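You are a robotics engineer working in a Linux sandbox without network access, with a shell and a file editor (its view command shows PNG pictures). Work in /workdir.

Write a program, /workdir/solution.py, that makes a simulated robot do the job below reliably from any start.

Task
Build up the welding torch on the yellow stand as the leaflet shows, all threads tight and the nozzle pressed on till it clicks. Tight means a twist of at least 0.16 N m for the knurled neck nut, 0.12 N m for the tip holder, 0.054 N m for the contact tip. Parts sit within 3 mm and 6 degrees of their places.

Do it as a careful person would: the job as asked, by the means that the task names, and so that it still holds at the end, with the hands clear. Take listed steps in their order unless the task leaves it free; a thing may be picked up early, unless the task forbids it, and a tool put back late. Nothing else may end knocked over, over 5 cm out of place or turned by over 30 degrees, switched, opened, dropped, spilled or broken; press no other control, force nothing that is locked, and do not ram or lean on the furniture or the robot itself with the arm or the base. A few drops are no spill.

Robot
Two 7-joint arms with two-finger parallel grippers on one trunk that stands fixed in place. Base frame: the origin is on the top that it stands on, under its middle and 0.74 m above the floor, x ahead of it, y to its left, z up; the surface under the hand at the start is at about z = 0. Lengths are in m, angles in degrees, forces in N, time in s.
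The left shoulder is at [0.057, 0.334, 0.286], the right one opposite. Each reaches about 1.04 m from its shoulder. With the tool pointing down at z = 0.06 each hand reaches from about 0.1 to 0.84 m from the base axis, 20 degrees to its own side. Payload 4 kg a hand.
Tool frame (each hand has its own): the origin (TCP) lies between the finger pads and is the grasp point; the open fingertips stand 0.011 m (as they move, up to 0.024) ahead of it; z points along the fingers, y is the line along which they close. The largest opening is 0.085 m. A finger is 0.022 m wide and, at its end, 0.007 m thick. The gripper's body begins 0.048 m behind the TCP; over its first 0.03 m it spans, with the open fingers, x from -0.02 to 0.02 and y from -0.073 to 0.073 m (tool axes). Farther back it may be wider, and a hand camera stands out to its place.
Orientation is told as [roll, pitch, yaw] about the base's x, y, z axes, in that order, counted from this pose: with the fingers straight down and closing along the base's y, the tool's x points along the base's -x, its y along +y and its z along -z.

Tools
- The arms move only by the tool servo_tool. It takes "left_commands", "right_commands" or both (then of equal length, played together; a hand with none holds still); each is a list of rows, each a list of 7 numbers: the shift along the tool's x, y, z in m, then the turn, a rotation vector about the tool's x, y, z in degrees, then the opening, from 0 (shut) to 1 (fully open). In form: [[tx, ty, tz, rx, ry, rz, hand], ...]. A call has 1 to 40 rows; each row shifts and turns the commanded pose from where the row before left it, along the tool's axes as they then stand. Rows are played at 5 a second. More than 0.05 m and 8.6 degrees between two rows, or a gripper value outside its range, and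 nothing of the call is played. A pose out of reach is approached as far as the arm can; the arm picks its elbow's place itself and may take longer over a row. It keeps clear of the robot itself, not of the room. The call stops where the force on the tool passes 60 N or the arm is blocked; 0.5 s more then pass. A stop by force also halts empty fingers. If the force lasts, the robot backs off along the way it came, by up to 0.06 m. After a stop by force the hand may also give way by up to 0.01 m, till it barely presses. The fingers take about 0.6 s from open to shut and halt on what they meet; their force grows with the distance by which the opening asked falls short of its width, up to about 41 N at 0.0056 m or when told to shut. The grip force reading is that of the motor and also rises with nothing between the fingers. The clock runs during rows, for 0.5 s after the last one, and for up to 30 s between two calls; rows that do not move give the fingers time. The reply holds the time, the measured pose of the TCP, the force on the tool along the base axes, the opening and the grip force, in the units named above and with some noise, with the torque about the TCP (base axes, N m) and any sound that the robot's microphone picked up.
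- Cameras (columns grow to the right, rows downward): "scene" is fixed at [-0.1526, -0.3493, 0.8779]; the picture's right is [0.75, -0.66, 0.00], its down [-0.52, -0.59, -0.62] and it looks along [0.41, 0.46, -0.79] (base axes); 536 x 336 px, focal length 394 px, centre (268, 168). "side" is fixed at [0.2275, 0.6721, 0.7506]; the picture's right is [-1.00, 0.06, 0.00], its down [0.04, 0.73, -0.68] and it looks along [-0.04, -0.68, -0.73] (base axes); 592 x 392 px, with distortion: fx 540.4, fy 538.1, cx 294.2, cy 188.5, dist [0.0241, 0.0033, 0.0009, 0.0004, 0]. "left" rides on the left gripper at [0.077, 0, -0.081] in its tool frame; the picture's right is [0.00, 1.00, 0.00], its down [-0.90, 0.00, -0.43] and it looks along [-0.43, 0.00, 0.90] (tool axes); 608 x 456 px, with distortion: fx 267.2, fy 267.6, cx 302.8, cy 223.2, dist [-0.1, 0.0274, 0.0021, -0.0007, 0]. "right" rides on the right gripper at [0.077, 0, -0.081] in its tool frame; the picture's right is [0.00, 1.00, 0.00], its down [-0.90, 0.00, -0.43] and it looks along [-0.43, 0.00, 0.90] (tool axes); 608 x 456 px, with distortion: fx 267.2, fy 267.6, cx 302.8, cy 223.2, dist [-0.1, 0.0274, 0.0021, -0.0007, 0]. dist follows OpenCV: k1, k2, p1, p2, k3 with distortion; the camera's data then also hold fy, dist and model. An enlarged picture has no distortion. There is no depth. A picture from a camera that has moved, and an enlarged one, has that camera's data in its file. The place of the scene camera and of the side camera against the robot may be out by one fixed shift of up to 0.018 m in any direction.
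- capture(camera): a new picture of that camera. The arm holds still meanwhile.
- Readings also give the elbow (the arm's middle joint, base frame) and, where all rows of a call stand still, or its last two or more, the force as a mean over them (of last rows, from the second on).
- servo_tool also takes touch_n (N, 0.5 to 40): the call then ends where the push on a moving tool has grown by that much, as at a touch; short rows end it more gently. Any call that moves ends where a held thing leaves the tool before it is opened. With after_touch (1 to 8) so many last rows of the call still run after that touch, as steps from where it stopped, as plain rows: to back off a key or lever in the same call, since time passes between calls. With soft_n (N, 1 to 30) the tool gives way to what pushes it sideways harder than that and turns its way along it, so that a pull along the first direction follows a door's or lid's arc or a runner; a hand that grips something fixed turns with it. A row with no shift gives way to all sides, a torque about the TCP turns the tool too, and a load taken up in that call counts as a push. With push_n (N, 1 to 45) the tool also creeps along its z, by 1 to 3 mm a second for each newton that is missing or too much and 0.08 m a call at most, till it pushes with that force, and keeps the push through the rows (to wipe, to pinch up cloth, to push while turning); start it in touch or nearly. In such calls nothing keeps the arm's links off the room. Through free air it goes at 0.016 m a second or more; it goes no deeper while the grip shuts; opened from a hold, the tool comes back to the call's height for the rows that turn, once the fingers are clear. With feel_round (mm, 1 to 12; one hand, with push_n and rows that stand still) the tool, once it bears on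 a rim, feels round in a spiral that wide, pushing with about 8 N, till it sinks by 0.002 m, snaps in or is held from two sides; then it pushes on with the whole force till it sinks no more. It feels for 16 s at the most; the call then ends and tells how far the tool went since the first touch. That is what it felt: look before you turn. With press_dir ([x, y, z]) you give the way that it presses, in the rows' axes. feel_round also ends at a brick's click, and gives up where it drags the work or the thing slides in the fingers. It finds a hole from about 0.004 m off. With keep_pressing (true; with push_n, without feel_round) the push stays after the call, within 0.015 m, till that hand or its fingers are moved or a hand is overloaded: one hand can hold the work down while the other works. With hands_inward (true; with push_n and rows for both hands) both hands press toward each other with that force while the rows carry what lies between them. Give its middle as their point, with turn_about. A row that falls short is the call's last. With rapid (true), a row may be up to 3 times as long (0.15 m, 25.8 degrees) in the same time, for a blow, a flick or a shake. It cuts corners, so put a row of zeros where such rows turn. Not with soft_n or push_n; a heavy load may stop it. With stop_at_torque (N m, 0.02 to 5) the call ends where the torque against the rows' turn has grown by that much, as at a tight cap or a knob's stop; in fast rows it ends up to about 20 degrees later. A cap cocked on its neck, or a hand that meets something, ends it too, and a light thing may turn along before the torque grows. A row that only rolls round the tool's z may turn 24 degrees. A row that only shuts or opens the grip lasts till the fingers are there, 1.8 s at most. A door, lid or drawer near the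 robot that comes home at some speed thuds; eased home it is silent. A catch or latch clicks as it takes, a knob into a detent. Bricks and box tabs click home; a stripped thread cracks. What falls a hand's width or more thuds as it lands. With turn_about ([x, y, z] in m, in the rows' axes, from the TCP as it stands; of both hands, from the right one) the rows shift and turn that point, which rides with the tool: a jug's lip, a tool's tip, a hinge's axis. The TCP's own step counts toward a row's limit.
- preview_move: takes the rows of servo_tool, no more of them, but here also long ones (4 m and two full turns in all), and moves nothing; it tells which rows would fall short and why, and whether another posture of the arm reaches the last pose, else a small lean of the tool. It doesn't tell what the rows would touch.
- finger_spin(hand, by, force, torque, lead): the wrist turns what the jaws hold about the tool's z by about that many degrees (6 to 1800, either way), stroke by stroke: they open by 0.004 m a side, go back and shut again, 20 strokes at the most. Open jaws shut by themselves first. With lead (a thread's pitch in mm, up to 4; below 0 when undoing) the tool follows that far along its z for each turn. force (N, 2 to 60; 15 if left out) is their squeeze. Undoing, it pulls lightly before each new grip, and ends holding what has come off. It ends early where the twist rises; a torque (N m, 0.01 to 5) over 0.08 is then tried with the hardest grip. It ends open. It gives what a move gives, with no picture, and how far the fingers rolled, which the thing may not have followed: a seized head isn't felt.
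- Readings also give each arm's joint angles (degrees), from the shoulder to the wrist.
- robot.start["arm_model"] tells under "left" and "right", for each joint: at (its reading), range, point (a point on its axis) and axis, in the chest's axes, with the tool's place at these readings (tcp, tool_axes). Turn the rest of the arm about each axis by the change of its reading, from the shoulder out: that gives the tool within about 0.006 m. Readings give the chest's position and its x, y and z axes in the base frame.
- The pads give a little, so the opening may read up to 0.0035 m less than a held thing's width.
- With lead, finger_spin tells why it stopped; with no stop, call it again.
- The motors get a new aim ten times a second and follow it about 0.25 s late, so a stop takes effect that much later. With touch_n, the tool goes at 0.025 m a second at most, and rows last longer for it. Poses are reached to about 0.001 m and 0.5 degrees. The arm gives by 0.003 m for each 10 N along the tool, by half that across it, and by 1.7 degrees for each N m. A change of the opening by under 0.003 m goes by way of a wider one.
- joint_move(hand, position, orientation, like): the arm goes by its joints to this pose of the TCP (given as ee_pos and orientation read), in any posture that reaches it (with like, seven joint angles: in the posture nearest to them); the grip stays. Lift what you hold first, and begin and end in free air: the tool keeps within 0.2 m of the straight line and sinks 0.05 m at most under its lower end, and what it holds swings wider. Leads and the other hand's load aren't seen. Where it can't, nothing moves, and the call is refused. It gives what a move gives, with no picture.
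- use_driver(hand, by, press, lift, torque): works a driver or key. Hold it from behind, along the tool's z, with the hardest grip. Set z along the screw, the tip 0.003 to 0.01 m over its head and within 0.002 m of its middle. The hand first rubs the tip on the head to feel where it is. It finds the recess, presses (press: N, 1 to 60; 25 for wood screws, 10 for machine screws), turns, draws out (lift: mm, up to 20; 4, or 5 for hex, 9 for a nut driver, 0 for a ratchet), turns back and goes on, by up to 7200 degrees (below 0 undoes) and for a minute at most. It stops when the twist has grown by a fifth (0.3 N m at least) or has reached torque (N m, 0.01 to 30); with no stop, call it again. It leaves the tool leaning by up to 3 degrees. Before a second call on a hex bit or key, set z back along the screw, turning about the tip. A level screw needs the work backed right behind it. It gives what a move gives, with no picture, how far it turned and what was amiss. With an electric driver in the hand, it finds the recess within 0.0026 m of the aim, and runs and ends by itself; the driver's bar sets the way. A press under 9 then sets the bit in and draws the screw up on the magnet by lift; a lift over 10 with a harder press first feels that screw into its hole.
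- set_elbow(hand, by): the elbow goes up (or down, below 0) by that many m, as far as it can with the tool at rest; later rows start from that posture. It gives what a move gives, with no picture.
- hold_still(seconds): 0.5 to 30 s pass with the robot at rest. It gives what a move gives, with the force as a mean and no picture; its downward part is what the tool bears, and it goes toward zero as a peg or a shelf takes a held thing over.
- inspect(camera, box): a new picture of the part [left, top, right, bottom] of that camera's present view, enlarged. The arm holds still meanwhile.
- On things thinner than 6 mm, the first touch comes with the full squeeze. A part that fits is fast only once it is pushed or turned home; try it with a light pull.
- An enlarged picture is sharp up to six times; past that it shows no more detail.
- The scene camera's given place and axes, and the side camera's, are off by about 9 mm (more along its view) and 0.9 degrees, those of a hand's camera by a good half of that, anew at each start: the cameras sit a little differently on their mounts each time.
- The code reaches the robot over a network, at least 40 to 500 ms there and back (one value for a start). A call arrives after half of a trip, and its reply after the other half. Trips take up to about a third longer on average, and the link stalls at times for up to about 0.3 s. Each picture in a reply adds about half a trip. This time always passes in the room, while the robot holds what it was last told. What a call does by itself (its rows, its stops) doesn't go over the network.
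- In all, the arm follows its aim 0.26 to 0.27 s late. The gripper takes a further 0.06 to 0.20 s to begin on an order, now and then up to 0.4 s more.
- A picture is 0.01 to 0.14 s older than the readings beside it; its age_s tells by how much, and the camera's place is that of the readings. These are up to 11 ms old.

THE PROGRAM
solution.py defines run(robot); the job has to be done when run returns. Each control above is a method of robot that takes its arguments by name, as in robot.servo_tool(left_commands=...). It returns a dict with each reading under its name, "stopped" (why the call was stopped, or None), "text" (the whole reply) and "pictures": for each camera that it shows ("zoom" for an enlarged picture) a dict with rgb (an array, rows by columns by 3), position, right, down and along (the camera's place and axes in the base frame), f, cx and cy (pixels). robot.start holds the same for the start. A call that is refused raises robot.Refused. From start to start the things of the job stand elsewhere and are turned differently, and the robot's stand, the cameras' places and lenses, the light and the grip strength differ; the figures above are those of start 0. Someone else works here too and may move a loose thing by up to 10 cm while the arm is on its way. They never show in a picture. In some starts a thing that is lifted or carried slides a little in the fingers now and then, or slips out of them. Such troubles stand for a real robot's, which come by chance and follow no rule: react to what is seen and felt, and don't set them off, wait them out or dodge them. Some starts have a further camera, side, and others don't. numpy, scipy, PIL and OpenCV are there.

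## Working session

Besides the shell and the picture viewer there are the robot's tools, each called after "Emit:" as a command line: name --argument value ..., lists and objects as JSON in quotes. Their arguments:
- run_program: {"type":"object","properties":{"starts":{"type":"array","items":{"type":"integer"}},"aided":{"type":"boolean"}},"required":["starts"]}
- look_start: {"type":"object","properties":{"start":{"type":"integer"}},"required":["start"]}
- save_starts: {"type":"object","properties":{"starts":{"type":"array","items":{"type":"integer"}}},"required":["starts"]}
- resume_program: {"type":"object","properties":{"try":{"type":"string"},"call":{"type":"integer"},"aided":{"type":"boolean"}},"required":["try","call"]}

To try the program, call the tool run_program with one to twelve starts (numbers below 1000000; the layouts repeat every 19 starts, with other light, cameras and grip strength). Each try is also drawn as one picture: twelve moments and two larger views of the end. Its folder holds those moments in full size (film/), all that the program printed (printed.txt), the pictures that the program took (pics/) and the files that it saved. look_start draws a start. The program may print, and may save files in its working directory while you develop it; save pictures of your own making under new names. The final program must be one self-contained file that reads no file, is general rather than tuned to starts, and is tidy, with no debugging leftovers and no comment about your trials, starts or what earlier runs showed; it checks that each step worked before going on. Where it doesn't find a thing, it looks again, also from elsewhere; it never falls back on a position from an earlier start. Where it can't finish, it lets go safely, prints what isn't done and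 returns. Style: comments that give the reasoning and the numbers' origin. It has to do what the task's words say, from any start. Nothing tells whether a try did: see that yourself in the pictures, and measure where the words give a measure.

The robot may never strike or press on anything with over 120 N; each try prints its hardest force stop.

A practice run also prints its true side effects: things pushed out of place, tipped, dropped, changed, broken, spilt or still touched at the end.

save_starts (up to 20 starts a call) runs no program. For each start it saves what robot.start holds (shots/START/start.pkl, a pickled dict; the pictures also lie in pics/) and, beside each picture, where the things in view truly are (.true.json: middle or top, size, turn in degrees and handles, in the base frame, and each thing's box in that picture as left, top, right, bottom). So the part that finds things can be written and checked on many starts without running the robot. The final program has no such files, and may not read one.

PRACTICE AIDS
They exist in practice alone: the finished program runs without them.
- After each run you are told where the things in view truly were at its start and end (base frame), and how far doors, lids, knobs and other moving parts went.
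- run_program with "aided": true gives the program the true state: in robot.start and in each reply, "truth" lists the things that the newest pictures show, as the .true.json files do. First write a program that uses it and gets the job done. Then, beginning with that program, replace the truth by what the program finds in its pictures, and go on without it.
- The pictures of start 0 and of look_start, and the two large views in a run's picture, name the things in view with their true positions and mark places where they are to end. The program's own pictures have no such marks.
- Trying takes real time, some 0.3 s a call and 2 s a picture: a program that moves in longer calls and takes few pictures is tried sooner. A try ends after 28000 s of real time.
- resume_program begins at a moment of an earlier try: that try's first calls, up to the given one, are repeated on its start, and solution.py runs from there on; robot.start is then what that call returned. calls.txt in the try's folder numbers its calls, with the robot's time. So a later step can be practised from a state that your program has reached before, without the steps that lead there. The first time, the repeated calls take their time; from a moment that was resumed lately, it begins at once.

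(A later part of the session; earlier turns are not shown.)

```bash
cd /workdir/dev; wc -l src/*; cat mk.sh mkdev.sh ed.py; cat src/00_head* src/10_geom* src/20_things*
```

```text
   30 src/00_head.py
  204 src/10_geom.py
  153 src/20_things.py
  290 src/30_view.py
   82 src/40_body.py
  130 src/50_arm.py
  245 src/60_bench.py
  281 src/70_plan.py
  601 src/80_job.py
 2016 total
#!/bin/bash
cat /workdir/dev/src/*.py > /workdir/dev/sol.py
#!/bin/bash
cd /workdir/dev; ./mk.sh; cat sol.py wrap.py $@ > ../solution.py; mkdir -p vers; cp ../solution.py vers/$(date +%d_%H%M%S).py
import glob
def sub(a,b,n=1):
    fs=[f for f in sorted(glob.glob('/workdir/dev/src/*.py')) if a in open(f).read()]
    assert len(fs)==1,(fs,a); s=open(fs[0]).read(); assert s.count(a)==n,(s.count(a),a); open(fs[0],'w').write(s.replace(a,b))
def between(f,a,b,new):
    f=glob.glob(f'/workdir/dev/src/{f}*')[0]
    s=open(f).read(); i=s.index(a); j=s.index(b,i) if b else len(s); open(f,'w').write(s[:i]+new+s[j:])
"""Builds up the welding torch on the yellow stand.

The leaflet's order is: neck, knurled nut, insulator, tip holder, gas diffuser, contact tip,
nozzle. Every thing is found by its colour and measured by laying the edges of its model on
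enlarged pictures; the hand cameras are first calibrated on the stand. Arm, grip and path are
chosen with a model of the robot and of all that stands round it. Each part is measured again
in the fingers, set on by touch, screwed or pressed home, and checked in a picture.

Lengths are in m, and in mm where they describe a shape; angles are in degrees.
"""

import heapq
import itertools
import math
from dataclasses import dataclass
from functools import cache, cached_property
from typing import NamedTuple

import cv2
import numpy as np
from numpy.linalg import norm
from scipy.optimize import least_squares
from scipy.spatial import ConvexHull
from scipy.spatial.transform import Rotation


class Trouble(Exception):
    """Something did not go as it should; the message says what."""




# ---------------------------------------------------------------- geometry

MM = 0.001
UP = np.array([0.0, 0.0, 1.0])
FINGERS_DOWN = np.diag([-1.0, 1.0, -1.0])   # tool axes at orientation [0, 0, 0]


def unit(v):
    return v / np.maximum(norm(v, axis=-1, keepdims=True), 1e-12)


def turn(axis, degrees):
    """Rotation matrix about "x", "y" or "z"."""
    return rotation([math.radians(degrees) * (axis == name) for name in "xyz"])


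def rotation(rotvec):
    return cv2.Rodrigues(np.asarray(rotvec, float))[0]


def rotvec(matrix):
    return Rotation.from_matrix(matrix).as_rotvec()


def slope(v):
    """The angle between a direction and the z axis."""
    return math.degrees(math.atan2(math.hypot(v[0], v[1]), v[2]))


def heading(v):
    return math.degrees(math.atan2(v[1], v[0]))


def wrap(degrees, period=360):
    return (degrees + period / 2) % period - period / 2


class Pose:
    """A place p and axes R; called on points, it takes them to the outer frame."""

    def __init__(self, p=(0, 0, 0), R=np.eye(3)):
        self.p, self.R = np.array(p, float), np.array(R, float)

    def __call__(self, points):
        return np.asarray(points) @ self.R.T + self.p

    def __matmul__(self, other):
        return Pose(self(other.p), self.R @ other.R)

    @property
    def axis(self):
        return self.R[:, 2]

    def inv(self):
        return Pose(-self.p @ self.R, self.R.T)

    def moved(self, shift):
        return Pose(self.p + shift, self.R)

    def turned(self, axis, degrees):
        """Turned about an axis of its own."""
        return Pose(self.p, self.R @ turn(axis, degrees))

    def upright(self, height):
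        """Set straight, at that height."""
        return Pose((*self.p[:2], height)).turned("z", heading(self.R[:, 0]))

    def nudged(self, step):
        """Shifted by step[:3] (mm) and turned by step[3:] (degrees), in its own axes."""
        return self @ Pose(step[:3] * MM, rotation(np.radians(step[3:])))

    def toward(self, other, share):
        """That share of the straight way to the other pose."""
        way = self.inv() @ other
        return self @ Pose(way.p * share, rotation(rotvec(way.R) * share))


def ring(radius, z, sides=36):
    a = np.arange(sides) * 2 * np.pi / sides
    return np.c_[radius * np.sin(a), radius * np.cos(a), np.full(sides, z)]


def lathe(*profile, sides=36):
    """Corners of a turned body, from (radius, height) pairs."""
    return np.vstack([ring(r, z, sides) for r, z in profile])


def oblong(half_x, half_y, z):
    return np.array([[half_x, half_y, z], [-half_x, half_y, z],
                     [-half_x, -half_y, z], [half_x, -half_y, z]], float)


def slab(half_x, half_y, bottom, top, bevel=0):
    return np.vstack([oblong(half_x, half_y, bottom), oblong(half_x, half_y, top - bevel),
                      oblong(half_x - bevel, half_y - bevel, top)])


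def prism(half_x, *outline):
    """Corners of a body with this (y, z) outline, drawn out along x."""
    return np.array([(x, y, z) for y, z in outline for x in (-half_x, half_x)], float)


def lattice(span, step, first=(1, 0, 0), second=(0, 1, 0)):
    """Offsets that cover a disc in the plane of two directions."""
    n = int(span / step)
    a, b = np.mgrid[-n:n + 1, -n:n + 1].reshape(2, -1) * step
    near = np.hypot(a, b) <= span
    return np.outer(a[near], first) + np.outer(b[near], second)


class Shape:
    """A union of convex bodies (corners in mm), and the rims of holes in their flat ends.

    One description serves for outlines, for edge fitting and for clearances. Between the two
    heights of chrome it mirrors its surroundings, and shows no outline.
    """

    def __init__(self, bodies, rims=(), spacing=1.0, chrome=(0, 0)):
        self.bodies = [np.asarray(b, float) * MM for b in bodies]
        self.corners = np.vstack(self.bodies)
        self.low, self.high = self.corners.min(axis=0), self.corners.max(axis=0)
        self.box = np.array(list(itertools.product(*zip(self.low, self.high))))
        self.middle = (self.low + self.high) / 2
        self.radius = norm(self.corners - self.middle, axis=1).max()
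        self.planes, edges = [], []
        for body in self.bodies:
            hull = ConvexHull(body)
            self.planes.append(np.unique(hull.equations.round(7), axis=0))
            normals = hull.equations[:, :3]
            for face, neighbours in enumerate(hull.neighbors):
                for corner, other in enumerate(neighbours):
                    if other > face and normals[face] @ normals[other] < 0.9999:
                        a, b = body[np.delete(hull.simplices[face], corner)]
                        edges.append((a, b - a, normals[face], normals[other]))
        for rim in rims:
            rim = rim * MM
            face = UP if rim[0, 2] > 0 else -UP
            edges += [(a, b - a, face, face) for a, b in zip(rim, np.roll(rim, 1, axis=0))]
        # Points along the edges, each with its stretch of edge and the two faces' normals.
        counts = [max(1, round(norm(edge[1]) / (spacing * MM))) for edge in edges]
        starts, spans, self.first, self.second = np.repeat(edges, counts, axis=0).swapaxes(0, 1)
        shares = np.concatenate([(np.arange(n) + 0.5) / n for n in counts])
        self.points = starts + spans * shares[:, None]
        self.stretches = spans / np.repeat(counts, counts)[:, None]
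        bend = np.sum(self.first * self.second, axis=1)
        self.sharp = (bend < np.cos(np.radians(31))) | (bend > 0.9999)   # creases and rims
        self.matt = (self.points[:, 2] <= chrome[0] * MM) | (self.points[:, 2] >= chrome[1] * MM)
        # A thinned set of them is enough to feel for clearance.
        cells = np.unique(np.round(self.points / (4 * MM)), axis=0, return_index=True)[1]
        self.probes = np.vstack([self.corners, self.points[cells]])

    def hides(self, points, eye):
        """Which of the points the shape hides from the eye (all in its own frame)."""
        hidden = np.zeros(len(points), bool)
        rays = eye - points
        for planes in self.planes:
            # 0.05 mm of slack keeps a body from hiding its own surface.
            height = points @ planes[:, :3].T + planes[:, 3] + 0.05 * MM
            rate = rays @ planes[:, :3].T + 1e-15
            cut = -height / rate
            enter = np.where(rate < 0, cut, 0).max(axis=1)
            leave = np.where(rate > 0, cut, 1).min(axis=1)
            hidden |= np.maximum(enter, 0) < np.minimum(leave, 1)
        return hidden

    def edges(self, eye):
        """Points and stretches of the outline and the creases that show from the eye."""
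        rays = eye - self.points
        first = np.sum(rays * self.first, axis=1) > 0
        second = np.sum(rays * self.second, axis=1) > 0
        chosen = np.flatnonzero(((first != second) | (self.sharp & first)) & self.matt)
        chosen = chosen[~self.hides(self.points[chosen], eye)]
        return self.points[chosen], self.stretches[chosen]

    def distance(self, points):
        """Distance of points from the shape; never too large, and negative inside."""
        return np.min([(points @ p[:, :3].T + p[:, 3]).max(axis=-1) for p in self.planes], axis=0)


class Solid:
    """A shape at a place."""

    def __init__(self, shape, pose=Pose()):
        self.shape, self.pose, self.back = shape, pose, pose.inv()
        box = pose(shape.box)
        self.low, self.high = box.min(axis=0), box.max(axis=0)

    def distance(self, points):
        return self.shape.distance(self.back(points))

    def gap(self, other, enough):
        """The gap between two solids, where it is less than enough."""
        if max((self.low - other.high).max(), (other.low - self.high).max()) > enough:
            return enough
        for a, b in ((self, other), (other, self)):
            points = (b.back @ a.pose)(a.shape.probes)
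            near = np.all((points > b.shape.low - enough) & (points < b.shape.high + enough), axis=1)
            if near.any():
                enough = min(enough, b.shape.distance(points[near]).min())
        return enough


# ---------------------------------------------------------------- the things on the bench
# Their sizes were measured by fitting these models to enlarged pictures.

def colour(brightness=(0, 9), greenness=(-9, 9), warmth=(-9, 9)):
    """Bounds on log brightness, log(green^2 / (red blue)) and log(red / blue)."""
    return np.array([brightness, greenness, warmth], float).T


GREEN = colour((3.6, 5.4), (0.14, 0.42), (-0.3, 0.4))
YELLOW = colour((3.9, 9), (0.55, 9), (0.9, 9))
BRASS = colour((3.3, 9), (0.38, 9), (0.55, 9))
COPPER = colour((3.2, 9), (-0.35, 0.45), (0.6, 9))
RED = colour((3.2, 9), (-9, -0.4), (0.45, 9))
WHITE = colour((4.9, 9), (-0.12, 0.13), (-0.2, 0.45))
PALE = colour((4.5, 9), (-0.12, 0.13), (-0.2, 0.45))   # white, even in the shade
BLACK = colour((0, 4.3), (-0.2, 0.13), (-0.3, 0.3))


def standing(period=1, step=1):
    """Upright poses, at the turns that look different."""
    return [Pose().turned("z", yaw) for yaw in range(0, period, step)]


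def tipped(shape, tilt, period=360):
    """Poses that rest on the ground at this tilt, with the middle over the origin."""
    R = turn("y", tilt)
    rest = Pose([-(R @ shape.middle)[0], 0, -(shape.corners @ R[2]).min()], R)
    return [yaw @ rest for yaw in standing(period, 10 if shape.radius < 0.03 else 5)]


@dataclass(eq=False)
class Thing:
    name: str
    shape: Shape
    colour: np.ndarray
    rests: list                 # the poses in which it is most likely to stand
    grain: float                # the step of the search for it
    pose: Pose = None           # where it is, if that is known
    plug: "Thing" = None        # the only piece of it that is not round; it fits at two turns

    @property
    def solid(self):
        return Solid(self.shape, self.pose)

    @property
    def middle(self):
        return self.pose(self.shape.middle)


class Band(NamedTuple):
    """A stretch of a part's length that the pads may hold, and its thickness there."""

    low: float
    high: float
    width: float


@dataclass(eq=False, kw_only=True)
class Part(Thing):
    """A part of the torch. Its heights on the torch are those of its foot over the bench."""

    tilts: tuple                # the other tilts at which it can come to rest
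    band: Band                  # a round stretch, by which it is carried
    rim: float                  # the height at which it meets the first narrow fit
    rest: float                 # the height at which it stays on by itself
    seat: float                 # the height at which it is home
    slack: float                # how far short of its rest it may be let go
    pitch: float = 0.0          # of its thread
    torque: float = 0.0         # what the task calls tight
    flats: Band = None          # a hexagon by which it is turned, with flats across its x axis
    snaps: bool = False
    wound: float = 0.0          # how far it has been turned since it was set on
    grain: float = 1.2 * MM

    @property
    def waist(self):
        return UP * (self.band.low + self.band.high) / 2

    @property
    def thread(self):
        """The turn that takes it from where it rests to its seat."""
        return (self.rest - self.seat) / self.pitch * 360

    @cached_property
    def falls(self):
        return [tipped(self.shape, tilt, 360 if tilt < 180 else 60 if self.flats else 1)
                for tilt in self.tilts]


WALL_SHAPE = Shape([slab(1500, 100, 0, 1500) + (0, 100, 0)], spacing=1000)


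def make_stand():
    """Plate, block, black body, threaded socket, side pipe and bolts."""
    def level(body, x, z):
        return body[:, [0, 2, 1]] + (x, 0, z)

    bodies = [slab(60, 45, 0, 9.6), slab(30, 26, 9.6, 45.3),
              lathe((19, 45.3), (19, 77.5), (15.5, 80.6)),
              lathe((11.7, 80.6), (11.7, 96.2), (11.3, 97)),
              level(lathe((8.6, 26), (8.6, 51.5)), 0, 27)]
    bodies += [lathe((5.8, 9.6), (5.8, 13.5), sides=6) + at for at in oblong(48, 33, 0)]
    bodies += [level(lathe((4.6, -26), (4.6, -29.5), sides=6), x, 17) for x in (-21, 21)]
    return Thing("stand", Shape(bodies, [oblong(6.6, 4.6, 97)], 2), YELLOW, standing(360, 6), 4 * MM)


def make_block():
    """The nylon block in which the neck waits."""
    return Thing("nylon block", Shape([slab(60, 30, 0, 24)], spacing=2), WHITE,
                 standing(180, 6), 4 * MM)


def make_leaflet():
    """A sloping board on a flat foot; its y axis points away from the reader."""
    bodies = [prism(210, (-92, 0), (-92, 2.5), (59, 265), (62, 263)),
              prism(210, (-92, 0), (-92, 2.5), (96, 2.5), (96, 0))]
    return Thing("leaflet", Shape(bodies, spacing=8), WHITE, standing(360, 5), 10 * MM)


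def make_parts():
    """The parts, in the leaflet's order."""
    foot = [slab(6.2, 4.2, -14, 0, bevel=0.3) * (1, 1, -1), lathe((11, 14), (11, 18))]
    plug = Thing("plug", Shape(foot + [lathe((8.5, 18), (8.5, 40))], spacing=0.5, chrome=(17.9, 41)),
                 BRASS, standing(180, 15), MM)
    neck = Shape(foot + [lathe((8.5, 18), (8.5, 89)), lathe((5.5, 89), (5.5, 102)),
                         lathe((3.9, 102), (3.9, 109), (3, 110))], chrome=(18.1, 88.9))
    nut = Shape([lathe((18.7, 0), (18.7, 14)), lathe((16.6, 14), (16.6, 18.3), (15.8, 19))],
                [ring(9.7, 19), ring(12.3, 0)])
    insulator = Shape([lathe((13.5, 0), (13.5, 2.5)), lathe((10.5, 2.5), (10.5, 13.2), (9.8, 14))],
                      [ring(6.5, 14), ring(6.5, 0)])
    holder = Shape([lathe((9.2, 0), (9.2, 11.7), sides=6), lathe((6, 11.7), (6, 27.3), (5.3, 28))],
                   [ring(3.4, 28), ring(4.4, 0)])
    diffuser = Shape([lathe((9.5, 0), (9.5, 13.3), (8.9, 14))], [ring(6.9, 14), ring(6.9, 0)])
    tip = Shape([lathe((2.4, 0), (2.9, 0.5), (2.9, 6)), lathe((5, 6), (5, 25), (3.25, 31.4), (2.6, 32))],
                [ring(0.7, 32, sides=12)])
    nozzle = Shape([lathe((13.3, 0), (13.3, 45), (10.2, 67))], [ring(8.1, 67), ring(10.8, 0)])
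    return [
        Part("torch neck", neck, BRASS, standing(), tilts=(92,), band=Band(0.022, 0.087, 0.017),
             rim=0.097, rest=0.083, seat=0.083, slack=0.007, plug=plug, grain=2 * MM),
        Part("knurled neck nut", nut, BLACK, standing(), tilts=(90, 180), band=Band(0.002, 0.014, 0.037),
             rim=0.158, rest=0.0925, seat=0.088, slack=0.0025, pitch=0.0015, torque=0.16),
        Part("insulator", insulator, RED, standing(), tilts=(106, 180), band=Band(0.004, 0.013, 0.021),
             rim=0.193, rest=0.172, seat=0.172, slack=0.007),
        Part("tip holder", holder, BRASS, standing(60, 15), tilts=(97, 180), band=Band(0.014, 0.027, 0.012),
             rim=0.193, rest=0.191, seat=0.186, slack=0.001, pitch=0.00125, torque=0.12,
             flats=Band(0.002, 0.012, 0.017)),
        Part("gas diffuser", diffuser, PALE, standing(), tilts=(90,), band=Band(0.002, 0.013, 0.019),
             rim=0.214, rest=0.198, seat=0.198, slack=0.007),
        Part("contact tip", tip, COPPER, standing(), tilts=(90,), band=Band(0.008, 0.025, 0.010),
             rim=0.214, rest=0.212, seat=0.208, slack=0.001, pitch=0.001, torque=0.054),
        Part("gas nozzle", nozzle, COPPER, standing(), tilts=(90, 180), band=Band(0.004, 0.045, 0.026),
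             rim=0.212, rest=0.186, seat=0.175, slack=0.004, snaps=True, grain=2 * MM),
    ]
```

```bash
cd /workdir/dev; cat src/30_view*
```

```text
# ---------------------------------------------------------------- pictures

CLEAR_EDGE = 0.05   # relative change a pixel; the bench's mottling and the grain stay near 0.01
DIRECTIONS = 8      # edge directions that the coarse search tells apart


class Camera:
    """A camera; mount is its true pose in the axes that the robot tells for it."""

    def __init__(self, robot, name):
        self.robot, self.name, self.mount, self.calibrated = robot, name, Pose(), False
        self.first = View(robot.start["pictures"][name], self)

    def told(self):
        """Its present pose, as the robot tells it."""
        picture = self.robot.start["pictures"][self.name]
        axes = np.column_stack([picture["right"], picture["down"], picture["along"]])
        return Pose(picture["position"], Rotation.from_matrix(axes).as_matrix())

    def window(self, point, span):
        """The box that shows span to all sides of the point, or None if that is out of view."""
        pose, size = self.told() @ self.mount, self.first.size
        centre = self.first.pixels(point, pose)
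        if not self.first.inside(centre, 8):
            return None
        # An enlargement is sharp up to six times.
        share = 2 * span * self.first.focal[1] / size[1] / max((point - pose.p) @ pose.axis - span / 2, MM)
        half = size / 2 * np.clip(share, 1 / 6, 1)
        centre = np.clip(centre, half, size - half)
        return [round(v) for v in (*(centre - half), *(centre + half))]

    def outlook(self, solid, screens):
        """The share of the solid's edges, beyond a quarter, that it would see, over the distance."""
        eye, middle = self.told().p, solid.pose(solid.shape.middle)
        if not self.window(middle, 0):
            return 0
        share = unscreened(solid.pose(solid.shape.edges(solid.back(eye))[0]), eye, screens).mean()
        return (share - 0.25) / norm(eye - middle)

    def capture(self):
        return View(self.robot.capture(camera=self.name)["pictures"][self.name], self)

    def zoom(self, box):
        return View(self.robot.inspect(camera=self.name, box=box)["pictures"]["zoom"], self)


class View:
    """A picture, its camera, and the solids (screens) that may hide things in it."""

    def __init__(self, picture, camera):
        self.rgb, self.camera, self.screens = picture["rgb"], camera, []
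        self.size, self.told = np.array(self.rgb.shape[1::-1]), camera.told()
        self.focal = np.array([picture["f"], picture.get("fy", picture["f"])], float)
        self.centre = np.array([picture["cx"], picture["cy"]]) - 0.5   # from corners to indices
        self.dist = np.array(picture.get("dist", np.zeros(5)), float)
        smooth = cv2.GaussianBlur(np.float32(self.rgb), (0, 0), 0.8)
        red, green, blue = cv2.split(np.log(smooth + 8))   # 8 keeps the grain in the dark small
        self.colours = cv2.merge([(red + green) / 2, 2 * green - red - blue, red - blue])
        # For edges a change of hue counts three times, since shade and gleam have little of it.
        grey = smooth.mean(axis=2)
        self.vivid = 3 * smooth - 2 * grey[..., None]
        self.level = np.sqrt(3) * (cv2.blur(grey, (15, 15)) + 20)

    @property
    def pose(self):
        return self.told @ self.camera.mount

    def pixels(self, points, pose=None):
        """Where points of the base frame show; those out of the lens's field land far off."""
        local = (pose or self.pose).inv()(points)
        xy = local[..., :2] / np.maximum(local[..., 2:], 1e-3)
        if self.dist.any():
            k1, k2, p1, p2, k3 = self.dist
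            x, y = np.moveaxis(np.clip(xy, -2, 2), -1, 0)
            r2 = np.minimum(x * x + y * y, 3)
            skew = np.stack([2 * p1 * x * y + p2 * (r2 + 2 * x * x),
                             2 * p2 * x * y + p1 * (r2 + 2 * y * y)], axis=-1)
            xy = xy * (1 + k1 * r2 + k2 * r2 ** 2 + k3 * r2 ** 3)[..., None] + skew
        return xy * self.focal + self.centre

    def on_level(self, pixels, z):
        """Where the rays of these pixels meet the level z."""
        xy = (np.reshape(pixels, (-1, 1, 2)) - self.centre) / self.focal
        xy = cv2.undistortPoints(xy, np.eye(3), self.dist)[:, 0]
        rays = np.c_[xy, np.ones(len(xy))] @ self.pose.R.T
        return self.pose.p + rays * (z - self.pose.p[2]) / np.minimum(rays[:, 2:], -1e-3)

    def inside(self, pixels, border):
        return np.all((pixels >= border) & (pixels < self.size - 1 - border), axis=-1)

    def shows(self, points):
        """Which of the points are in the picture and behind no screen."""
        return self.inside(self.pixels(points), 4) & unscreened(points, self.pose.p, self.screens)

    def scale(self, point):
        """Pixels to the metre at this point."""
        return self.focal[0] / max((point - self.pose.p) @ self.pose.axis, 0.01)

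    def coloured(self, bounds):
        return cv2.inRange(self.colours, *bounds) > 0

    def outline(self, solids):
        """The mask of the pixels that the solids cover."""
        mask = np.zeros(self.rgb.shape[:2], np.uint8)
        for solid in solids:
            for body in solid.shape.bodies:
                corners = solid.pose(body)
                corners = corners[(corners - self.pose.p) @ self.pose.axis > 0.01]
                if len(corners):
                    corners = np.int32(np.clip(self.pixels(corners), -5000, 5000) * 8)
                    cv2.fillConvexPoly(mask, cv2.convexHull(corners), 1, shift=3)
        return mask > 0

    def patches(self, mask, shape):
        """The places of the patches in the mask that could be the shape, with their misfit in size."""
        count, _, stats, centres = cv2.connectedComponentsWithStats(np.uint8(mask))
        if count < 2:
            return []
        spots = self.on_level(centres[1:], shape.middle[2])
        areas = stats[1:, cv2.CC_STAT_AREA] / np.array([self.scale(s) for s in spots]) ** 2
        # Seen whole, a thing covers about the square of its radius; much of it may be hidden.
        excess = np.log(areas / shape.radius ** 2)
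        return [(abs(more - 0.5), spot) for more, spot in zip(excess, spots) if -3.5 < more < 1.8]

    def edge_maps(self, shrink, bounds):
        """For each direction, how clearly such an edge runs near each pixel of a smaller copy.

        Edges that border on the given colour count three times as much as others.
        """
        vivid, level, tint = (cv2.resize(image, None, fx=shrink, fy=shrink, interpolation=cv2.INTER_AREA)
                              for image in (self.vivid, self.level, np.float32(self.coloured(bounds))))
        weight = np.clip(cv2.dilate(3 * tint, np.ones((3, 3))), 1 / 3, 1)
        dx, dy = (cv2.Sobel(vivid, -1, *order) / (8 * level[..., None]) for order in ((1, 0), (0, 1)))
        whole = np.sum(dx * dx + dy * dy, axis=2) + 1e-9
        maps = []
        for a in np.arange(DIRECTIONS) * np.pi / DIRECTIONS:
            across = np.sum((dx * np.cos(a) + dy * np.sin(a)) ** 2, axis=2)
            clear = np.tanh(np.sqrt(across) / CLEAR_EDGE) ** 2 * (across / whole) ** 3
            maps.append(np.float32(clear * weight))
        return maps


def unscreened(points, eye, screens):
    shown = np.ones(len(points), bool)
    for screen in screens:
        shown &= ~screen.shape.hides(screen.back(points), screen.back(eye))
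    return shown


def sample(image, pixels):
    u, v = np.moveaxis(np.float32(pixels), -1, 0)
    return cv2.remap(image, u, v, cv2.INTER_LINEAR, borderMode=cv2.BORDER_REPLICATE)


class Edges:
    """The edges that a shape should show in a view, and the search for them in the picture."""

    def __init__(self, view, shape, pose, screened=True):
        points, stretches = shape.edges(pose.inv()(view.pose.p))
        keep = view.shows(pose(points)) if screened else np.ones(len(points), bool)
        # A point counts by the length of its stretch as the camera sees it.
        lengths = norm(np.cross(stretches, unit(pose.inv()(view.pose.p) - points)), axis=1)
        self.weights, self.share = lengths[keep] / lengths.mean(), lengths[keep].sum() / lengths.sum()
        self.view, self.points, self.at = view, points[keep], view.pixels(pose(points[keep]))
        along = unit(view.pixels(pose(self.points + stretches[keep] / 10)) - self.at)
        self.normals = along[:, ::-1] * [1, -1]

    def match(self, reach):
        """Finds for each point the likeliest true edge within reach (pixels), and its merit."""
        offsets = np.arange(-reach - 0.5, reach + 0.75, 0.5)
        step = self.normals[:, None]
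        at = self.at[:, None] + offsets[:, None] * step
        change = sample(self.view.vivid, at + step) - sample(self.view.vivid, at - step)
        strength = norm(change, axis=-1) / (2 * sample(self.view.level, at))
        before, here, after = strength[:, :-2], strength[:, 1:-1], strength[:, 2:]
        offsets = offsets[1:-1]
        merit = np.tanh(2 * here / CLEAR_EDGE) ** 2 * ((here >= before) & (here > after))
        best = np.arange(len(at)), (merit * np.exp(-(offsets / reach) ** 2)).argmax(axis=1)
        bulge = np.maximum(2 * here[best] - before[best] - after[best], 1e-6)
        peak = offsets[best[1]] + np.clip(0.25 * (after[best] - before[best]) / bulge, -0.25, 0.25)
        self.found, self.merit = self.at + peak[:, None] * self.normals, merit[best]
        self.reach = reach

    def misses(self, pose):
        """How far (pixels) each point lies from its true edge, with the shape so placed."""
        return np.sum((self.view.pixels(pose(self.points)) - self.found) * self.normals, axis=1)


def sweep(views, thing, poses, offsets):
    """Tries each pose at each offset; gives the poses at their best offsets, best first."""
    centre, scores = offsets.mean(axis=0), np.zeros((len(poses), len(offsets)))
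    for view in views:
        shrink = min(1, 1 / (thing.grain * view.scale(poses[0](thing.shape.middle) + centre)))
        maps = view.edge_maps(shrink, thing.colour)
        for pose, score in zip(poses, scores):
            edges = Edges(view, thing.shape, pose.moved(centre), screened=False)
            some = np.searchsorted(edges.weights.cumsum(), np.arange(0.5, 80) / 80 * len(edges.weights))
            ways = np.round(np.arctan2(*edges.normals[some].T[::-1]) / np.pi * DIRECTIONS) % DIRECTIONS
            at = view.pixels(pose(edges.points[some])[:, None] + offsets)
            inside, at = view.inside(at, 0), (at + 0.5) * shrink - 0.5
            score += sum((sample(maps[int(way)], at[ways == way]) * inside[ways == way]).sum(axis=0)
                         for way in np.unique(ways)) / len(ways)
    return [poses[k].moved(offsets[scores[k].argmax()]) for k in np.argsort(-scores.max(axis=1))]


# How far a fit may be expected to shift (mm) and turn a thing along and about x, y and z.
ON_THE_GROUND = (10, 10, 0, 0, 0, 20)
SEEMINGLY = (10, 10, 10, 1, 1, 20)      # takes up the error of a camera not yet calibrated
MOUNT_PLAY = (4, 4, 4, 0.6, 0.6, 0.6)   # as the robot's description gives it


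@dataclass
class Fit:
    pose: Pose
    seen: list              # the edges, as they were found in each view
    support: float = 0.0    # the share of the edges in view that the pictures bear out
    share: float = 0.0      # the share of the edges that are in view
    tint: float = 0.0       # the share of its area in view that has the right colour

    @property
    def form(self):
        return self.support * min(1, self.share / 0.3)

    @property
    def merit(self):
        return self.form * min(1, self.tint / 0.12) + 0.08 * self.tint


def fit(views, thing, pose, play=ON_THE_GROUND, axes=np.eye(3)):
    """Lays the thing's edges on those of the pictures, searching ever more narrowly.

    The thing moves about its middle, along the given axes.
    """
    frame = Pose(pose(thing.shape.middle), axes)
    inner, state, ways = frame.inv() @ pose, np.zeros(6), np.eye(6)

    def placed(state):
        return frame.nudged(state * play) @ inner

    def misses(state):
        # Gleam falsifies a thing's size, so a calibrated camera has no say in its distance.
        moved = placed(state)
        shift = moved(thing.shape.middle) - pose(thing.shape.middle)
        rays = [unit(frame.p - edges.view.pose.p) * edges.view.camera.calibrated for edges in seen]
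        return np.concatenate([edges.misses(moved.moved(-ray * (ray @ shift))) / edges.reach
                               for edges, ray in zip(seen, rays)])

    for width in np.geomspace(2 * thing.grain, 0.25 * MM, 6):
        seen = [edges for view in views if len((edges := Edges(view, thing.shape, pose)).points)]
        if not seen:
            return Fit(pose, seen)
        for edges in seen:
            edges.match(max(1.5, width * edges.view.scale(frame.p)))
        merit, miss = np.concatenate([edges.merit * edges.weights for edges in seen]), misses(state)
        slopes = np.column_stack([(misses(state + 1e-4 * d) - miss) / 1e-4 for d in ways])
        for _ in range(4):
            # Least squares in which a point counts the less, the farther it lies off.
            weighted = slopes.T * (4 * merit / (1 + (3 * miss) ** 2))
            step = np.linalg.solve(weighted @ slopes + ways, weighted @ miss + state)
            state, miss = state - step, miss - slopes @ step
        pose = placed(state)
    support = merit @ np.exp(-miss ** 2) / sum(edges.weights.sum() for edges in seen)
    area = seen[0].view.outline([Solid(thing.shape, pose)])
    tint = seen[0].view.coloured(thing.colour)[area].sum() / max(area.sum(), 1)
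    return Fit(pose, seen, support, max(edges.share for edges in seen), tint)


def reconcile(seen, pose, play):
    """Moves a thing, and the cameras on their mounts, till the edges seen of it all agree.

    Gives the thing's pose and the median distance by which the edges still miss.
    """
    cameras = list(dict.fromkeys(edges.view.camera for edges in seen))
    plays = np.array([play] + [MOUNT_PLAY] * len(cameras))

    def placed(state):
        steps = state.reshape(-1, 6) * plays
        for camera, step in zip(cameras, steps[1:]):
            camera.mount, camera.calibrated = Pose().nudged(step), True
        return pose.nudged(steps[0])

    def misses(state):
        at = placed(state)
        return np.concatenate([e.misses(at) * e.merit / e.view.scale(at.p) for e in seen])

    # An edge is found to about 0.2 mm.
    state = least_squares(lambda state: np.r_[misses(state) / (0.2 * MM), state],
                          np.zeros(plays.size), loss="soft_l1").x
    return placed(state), np.median(np.abs(misses(state)))
```

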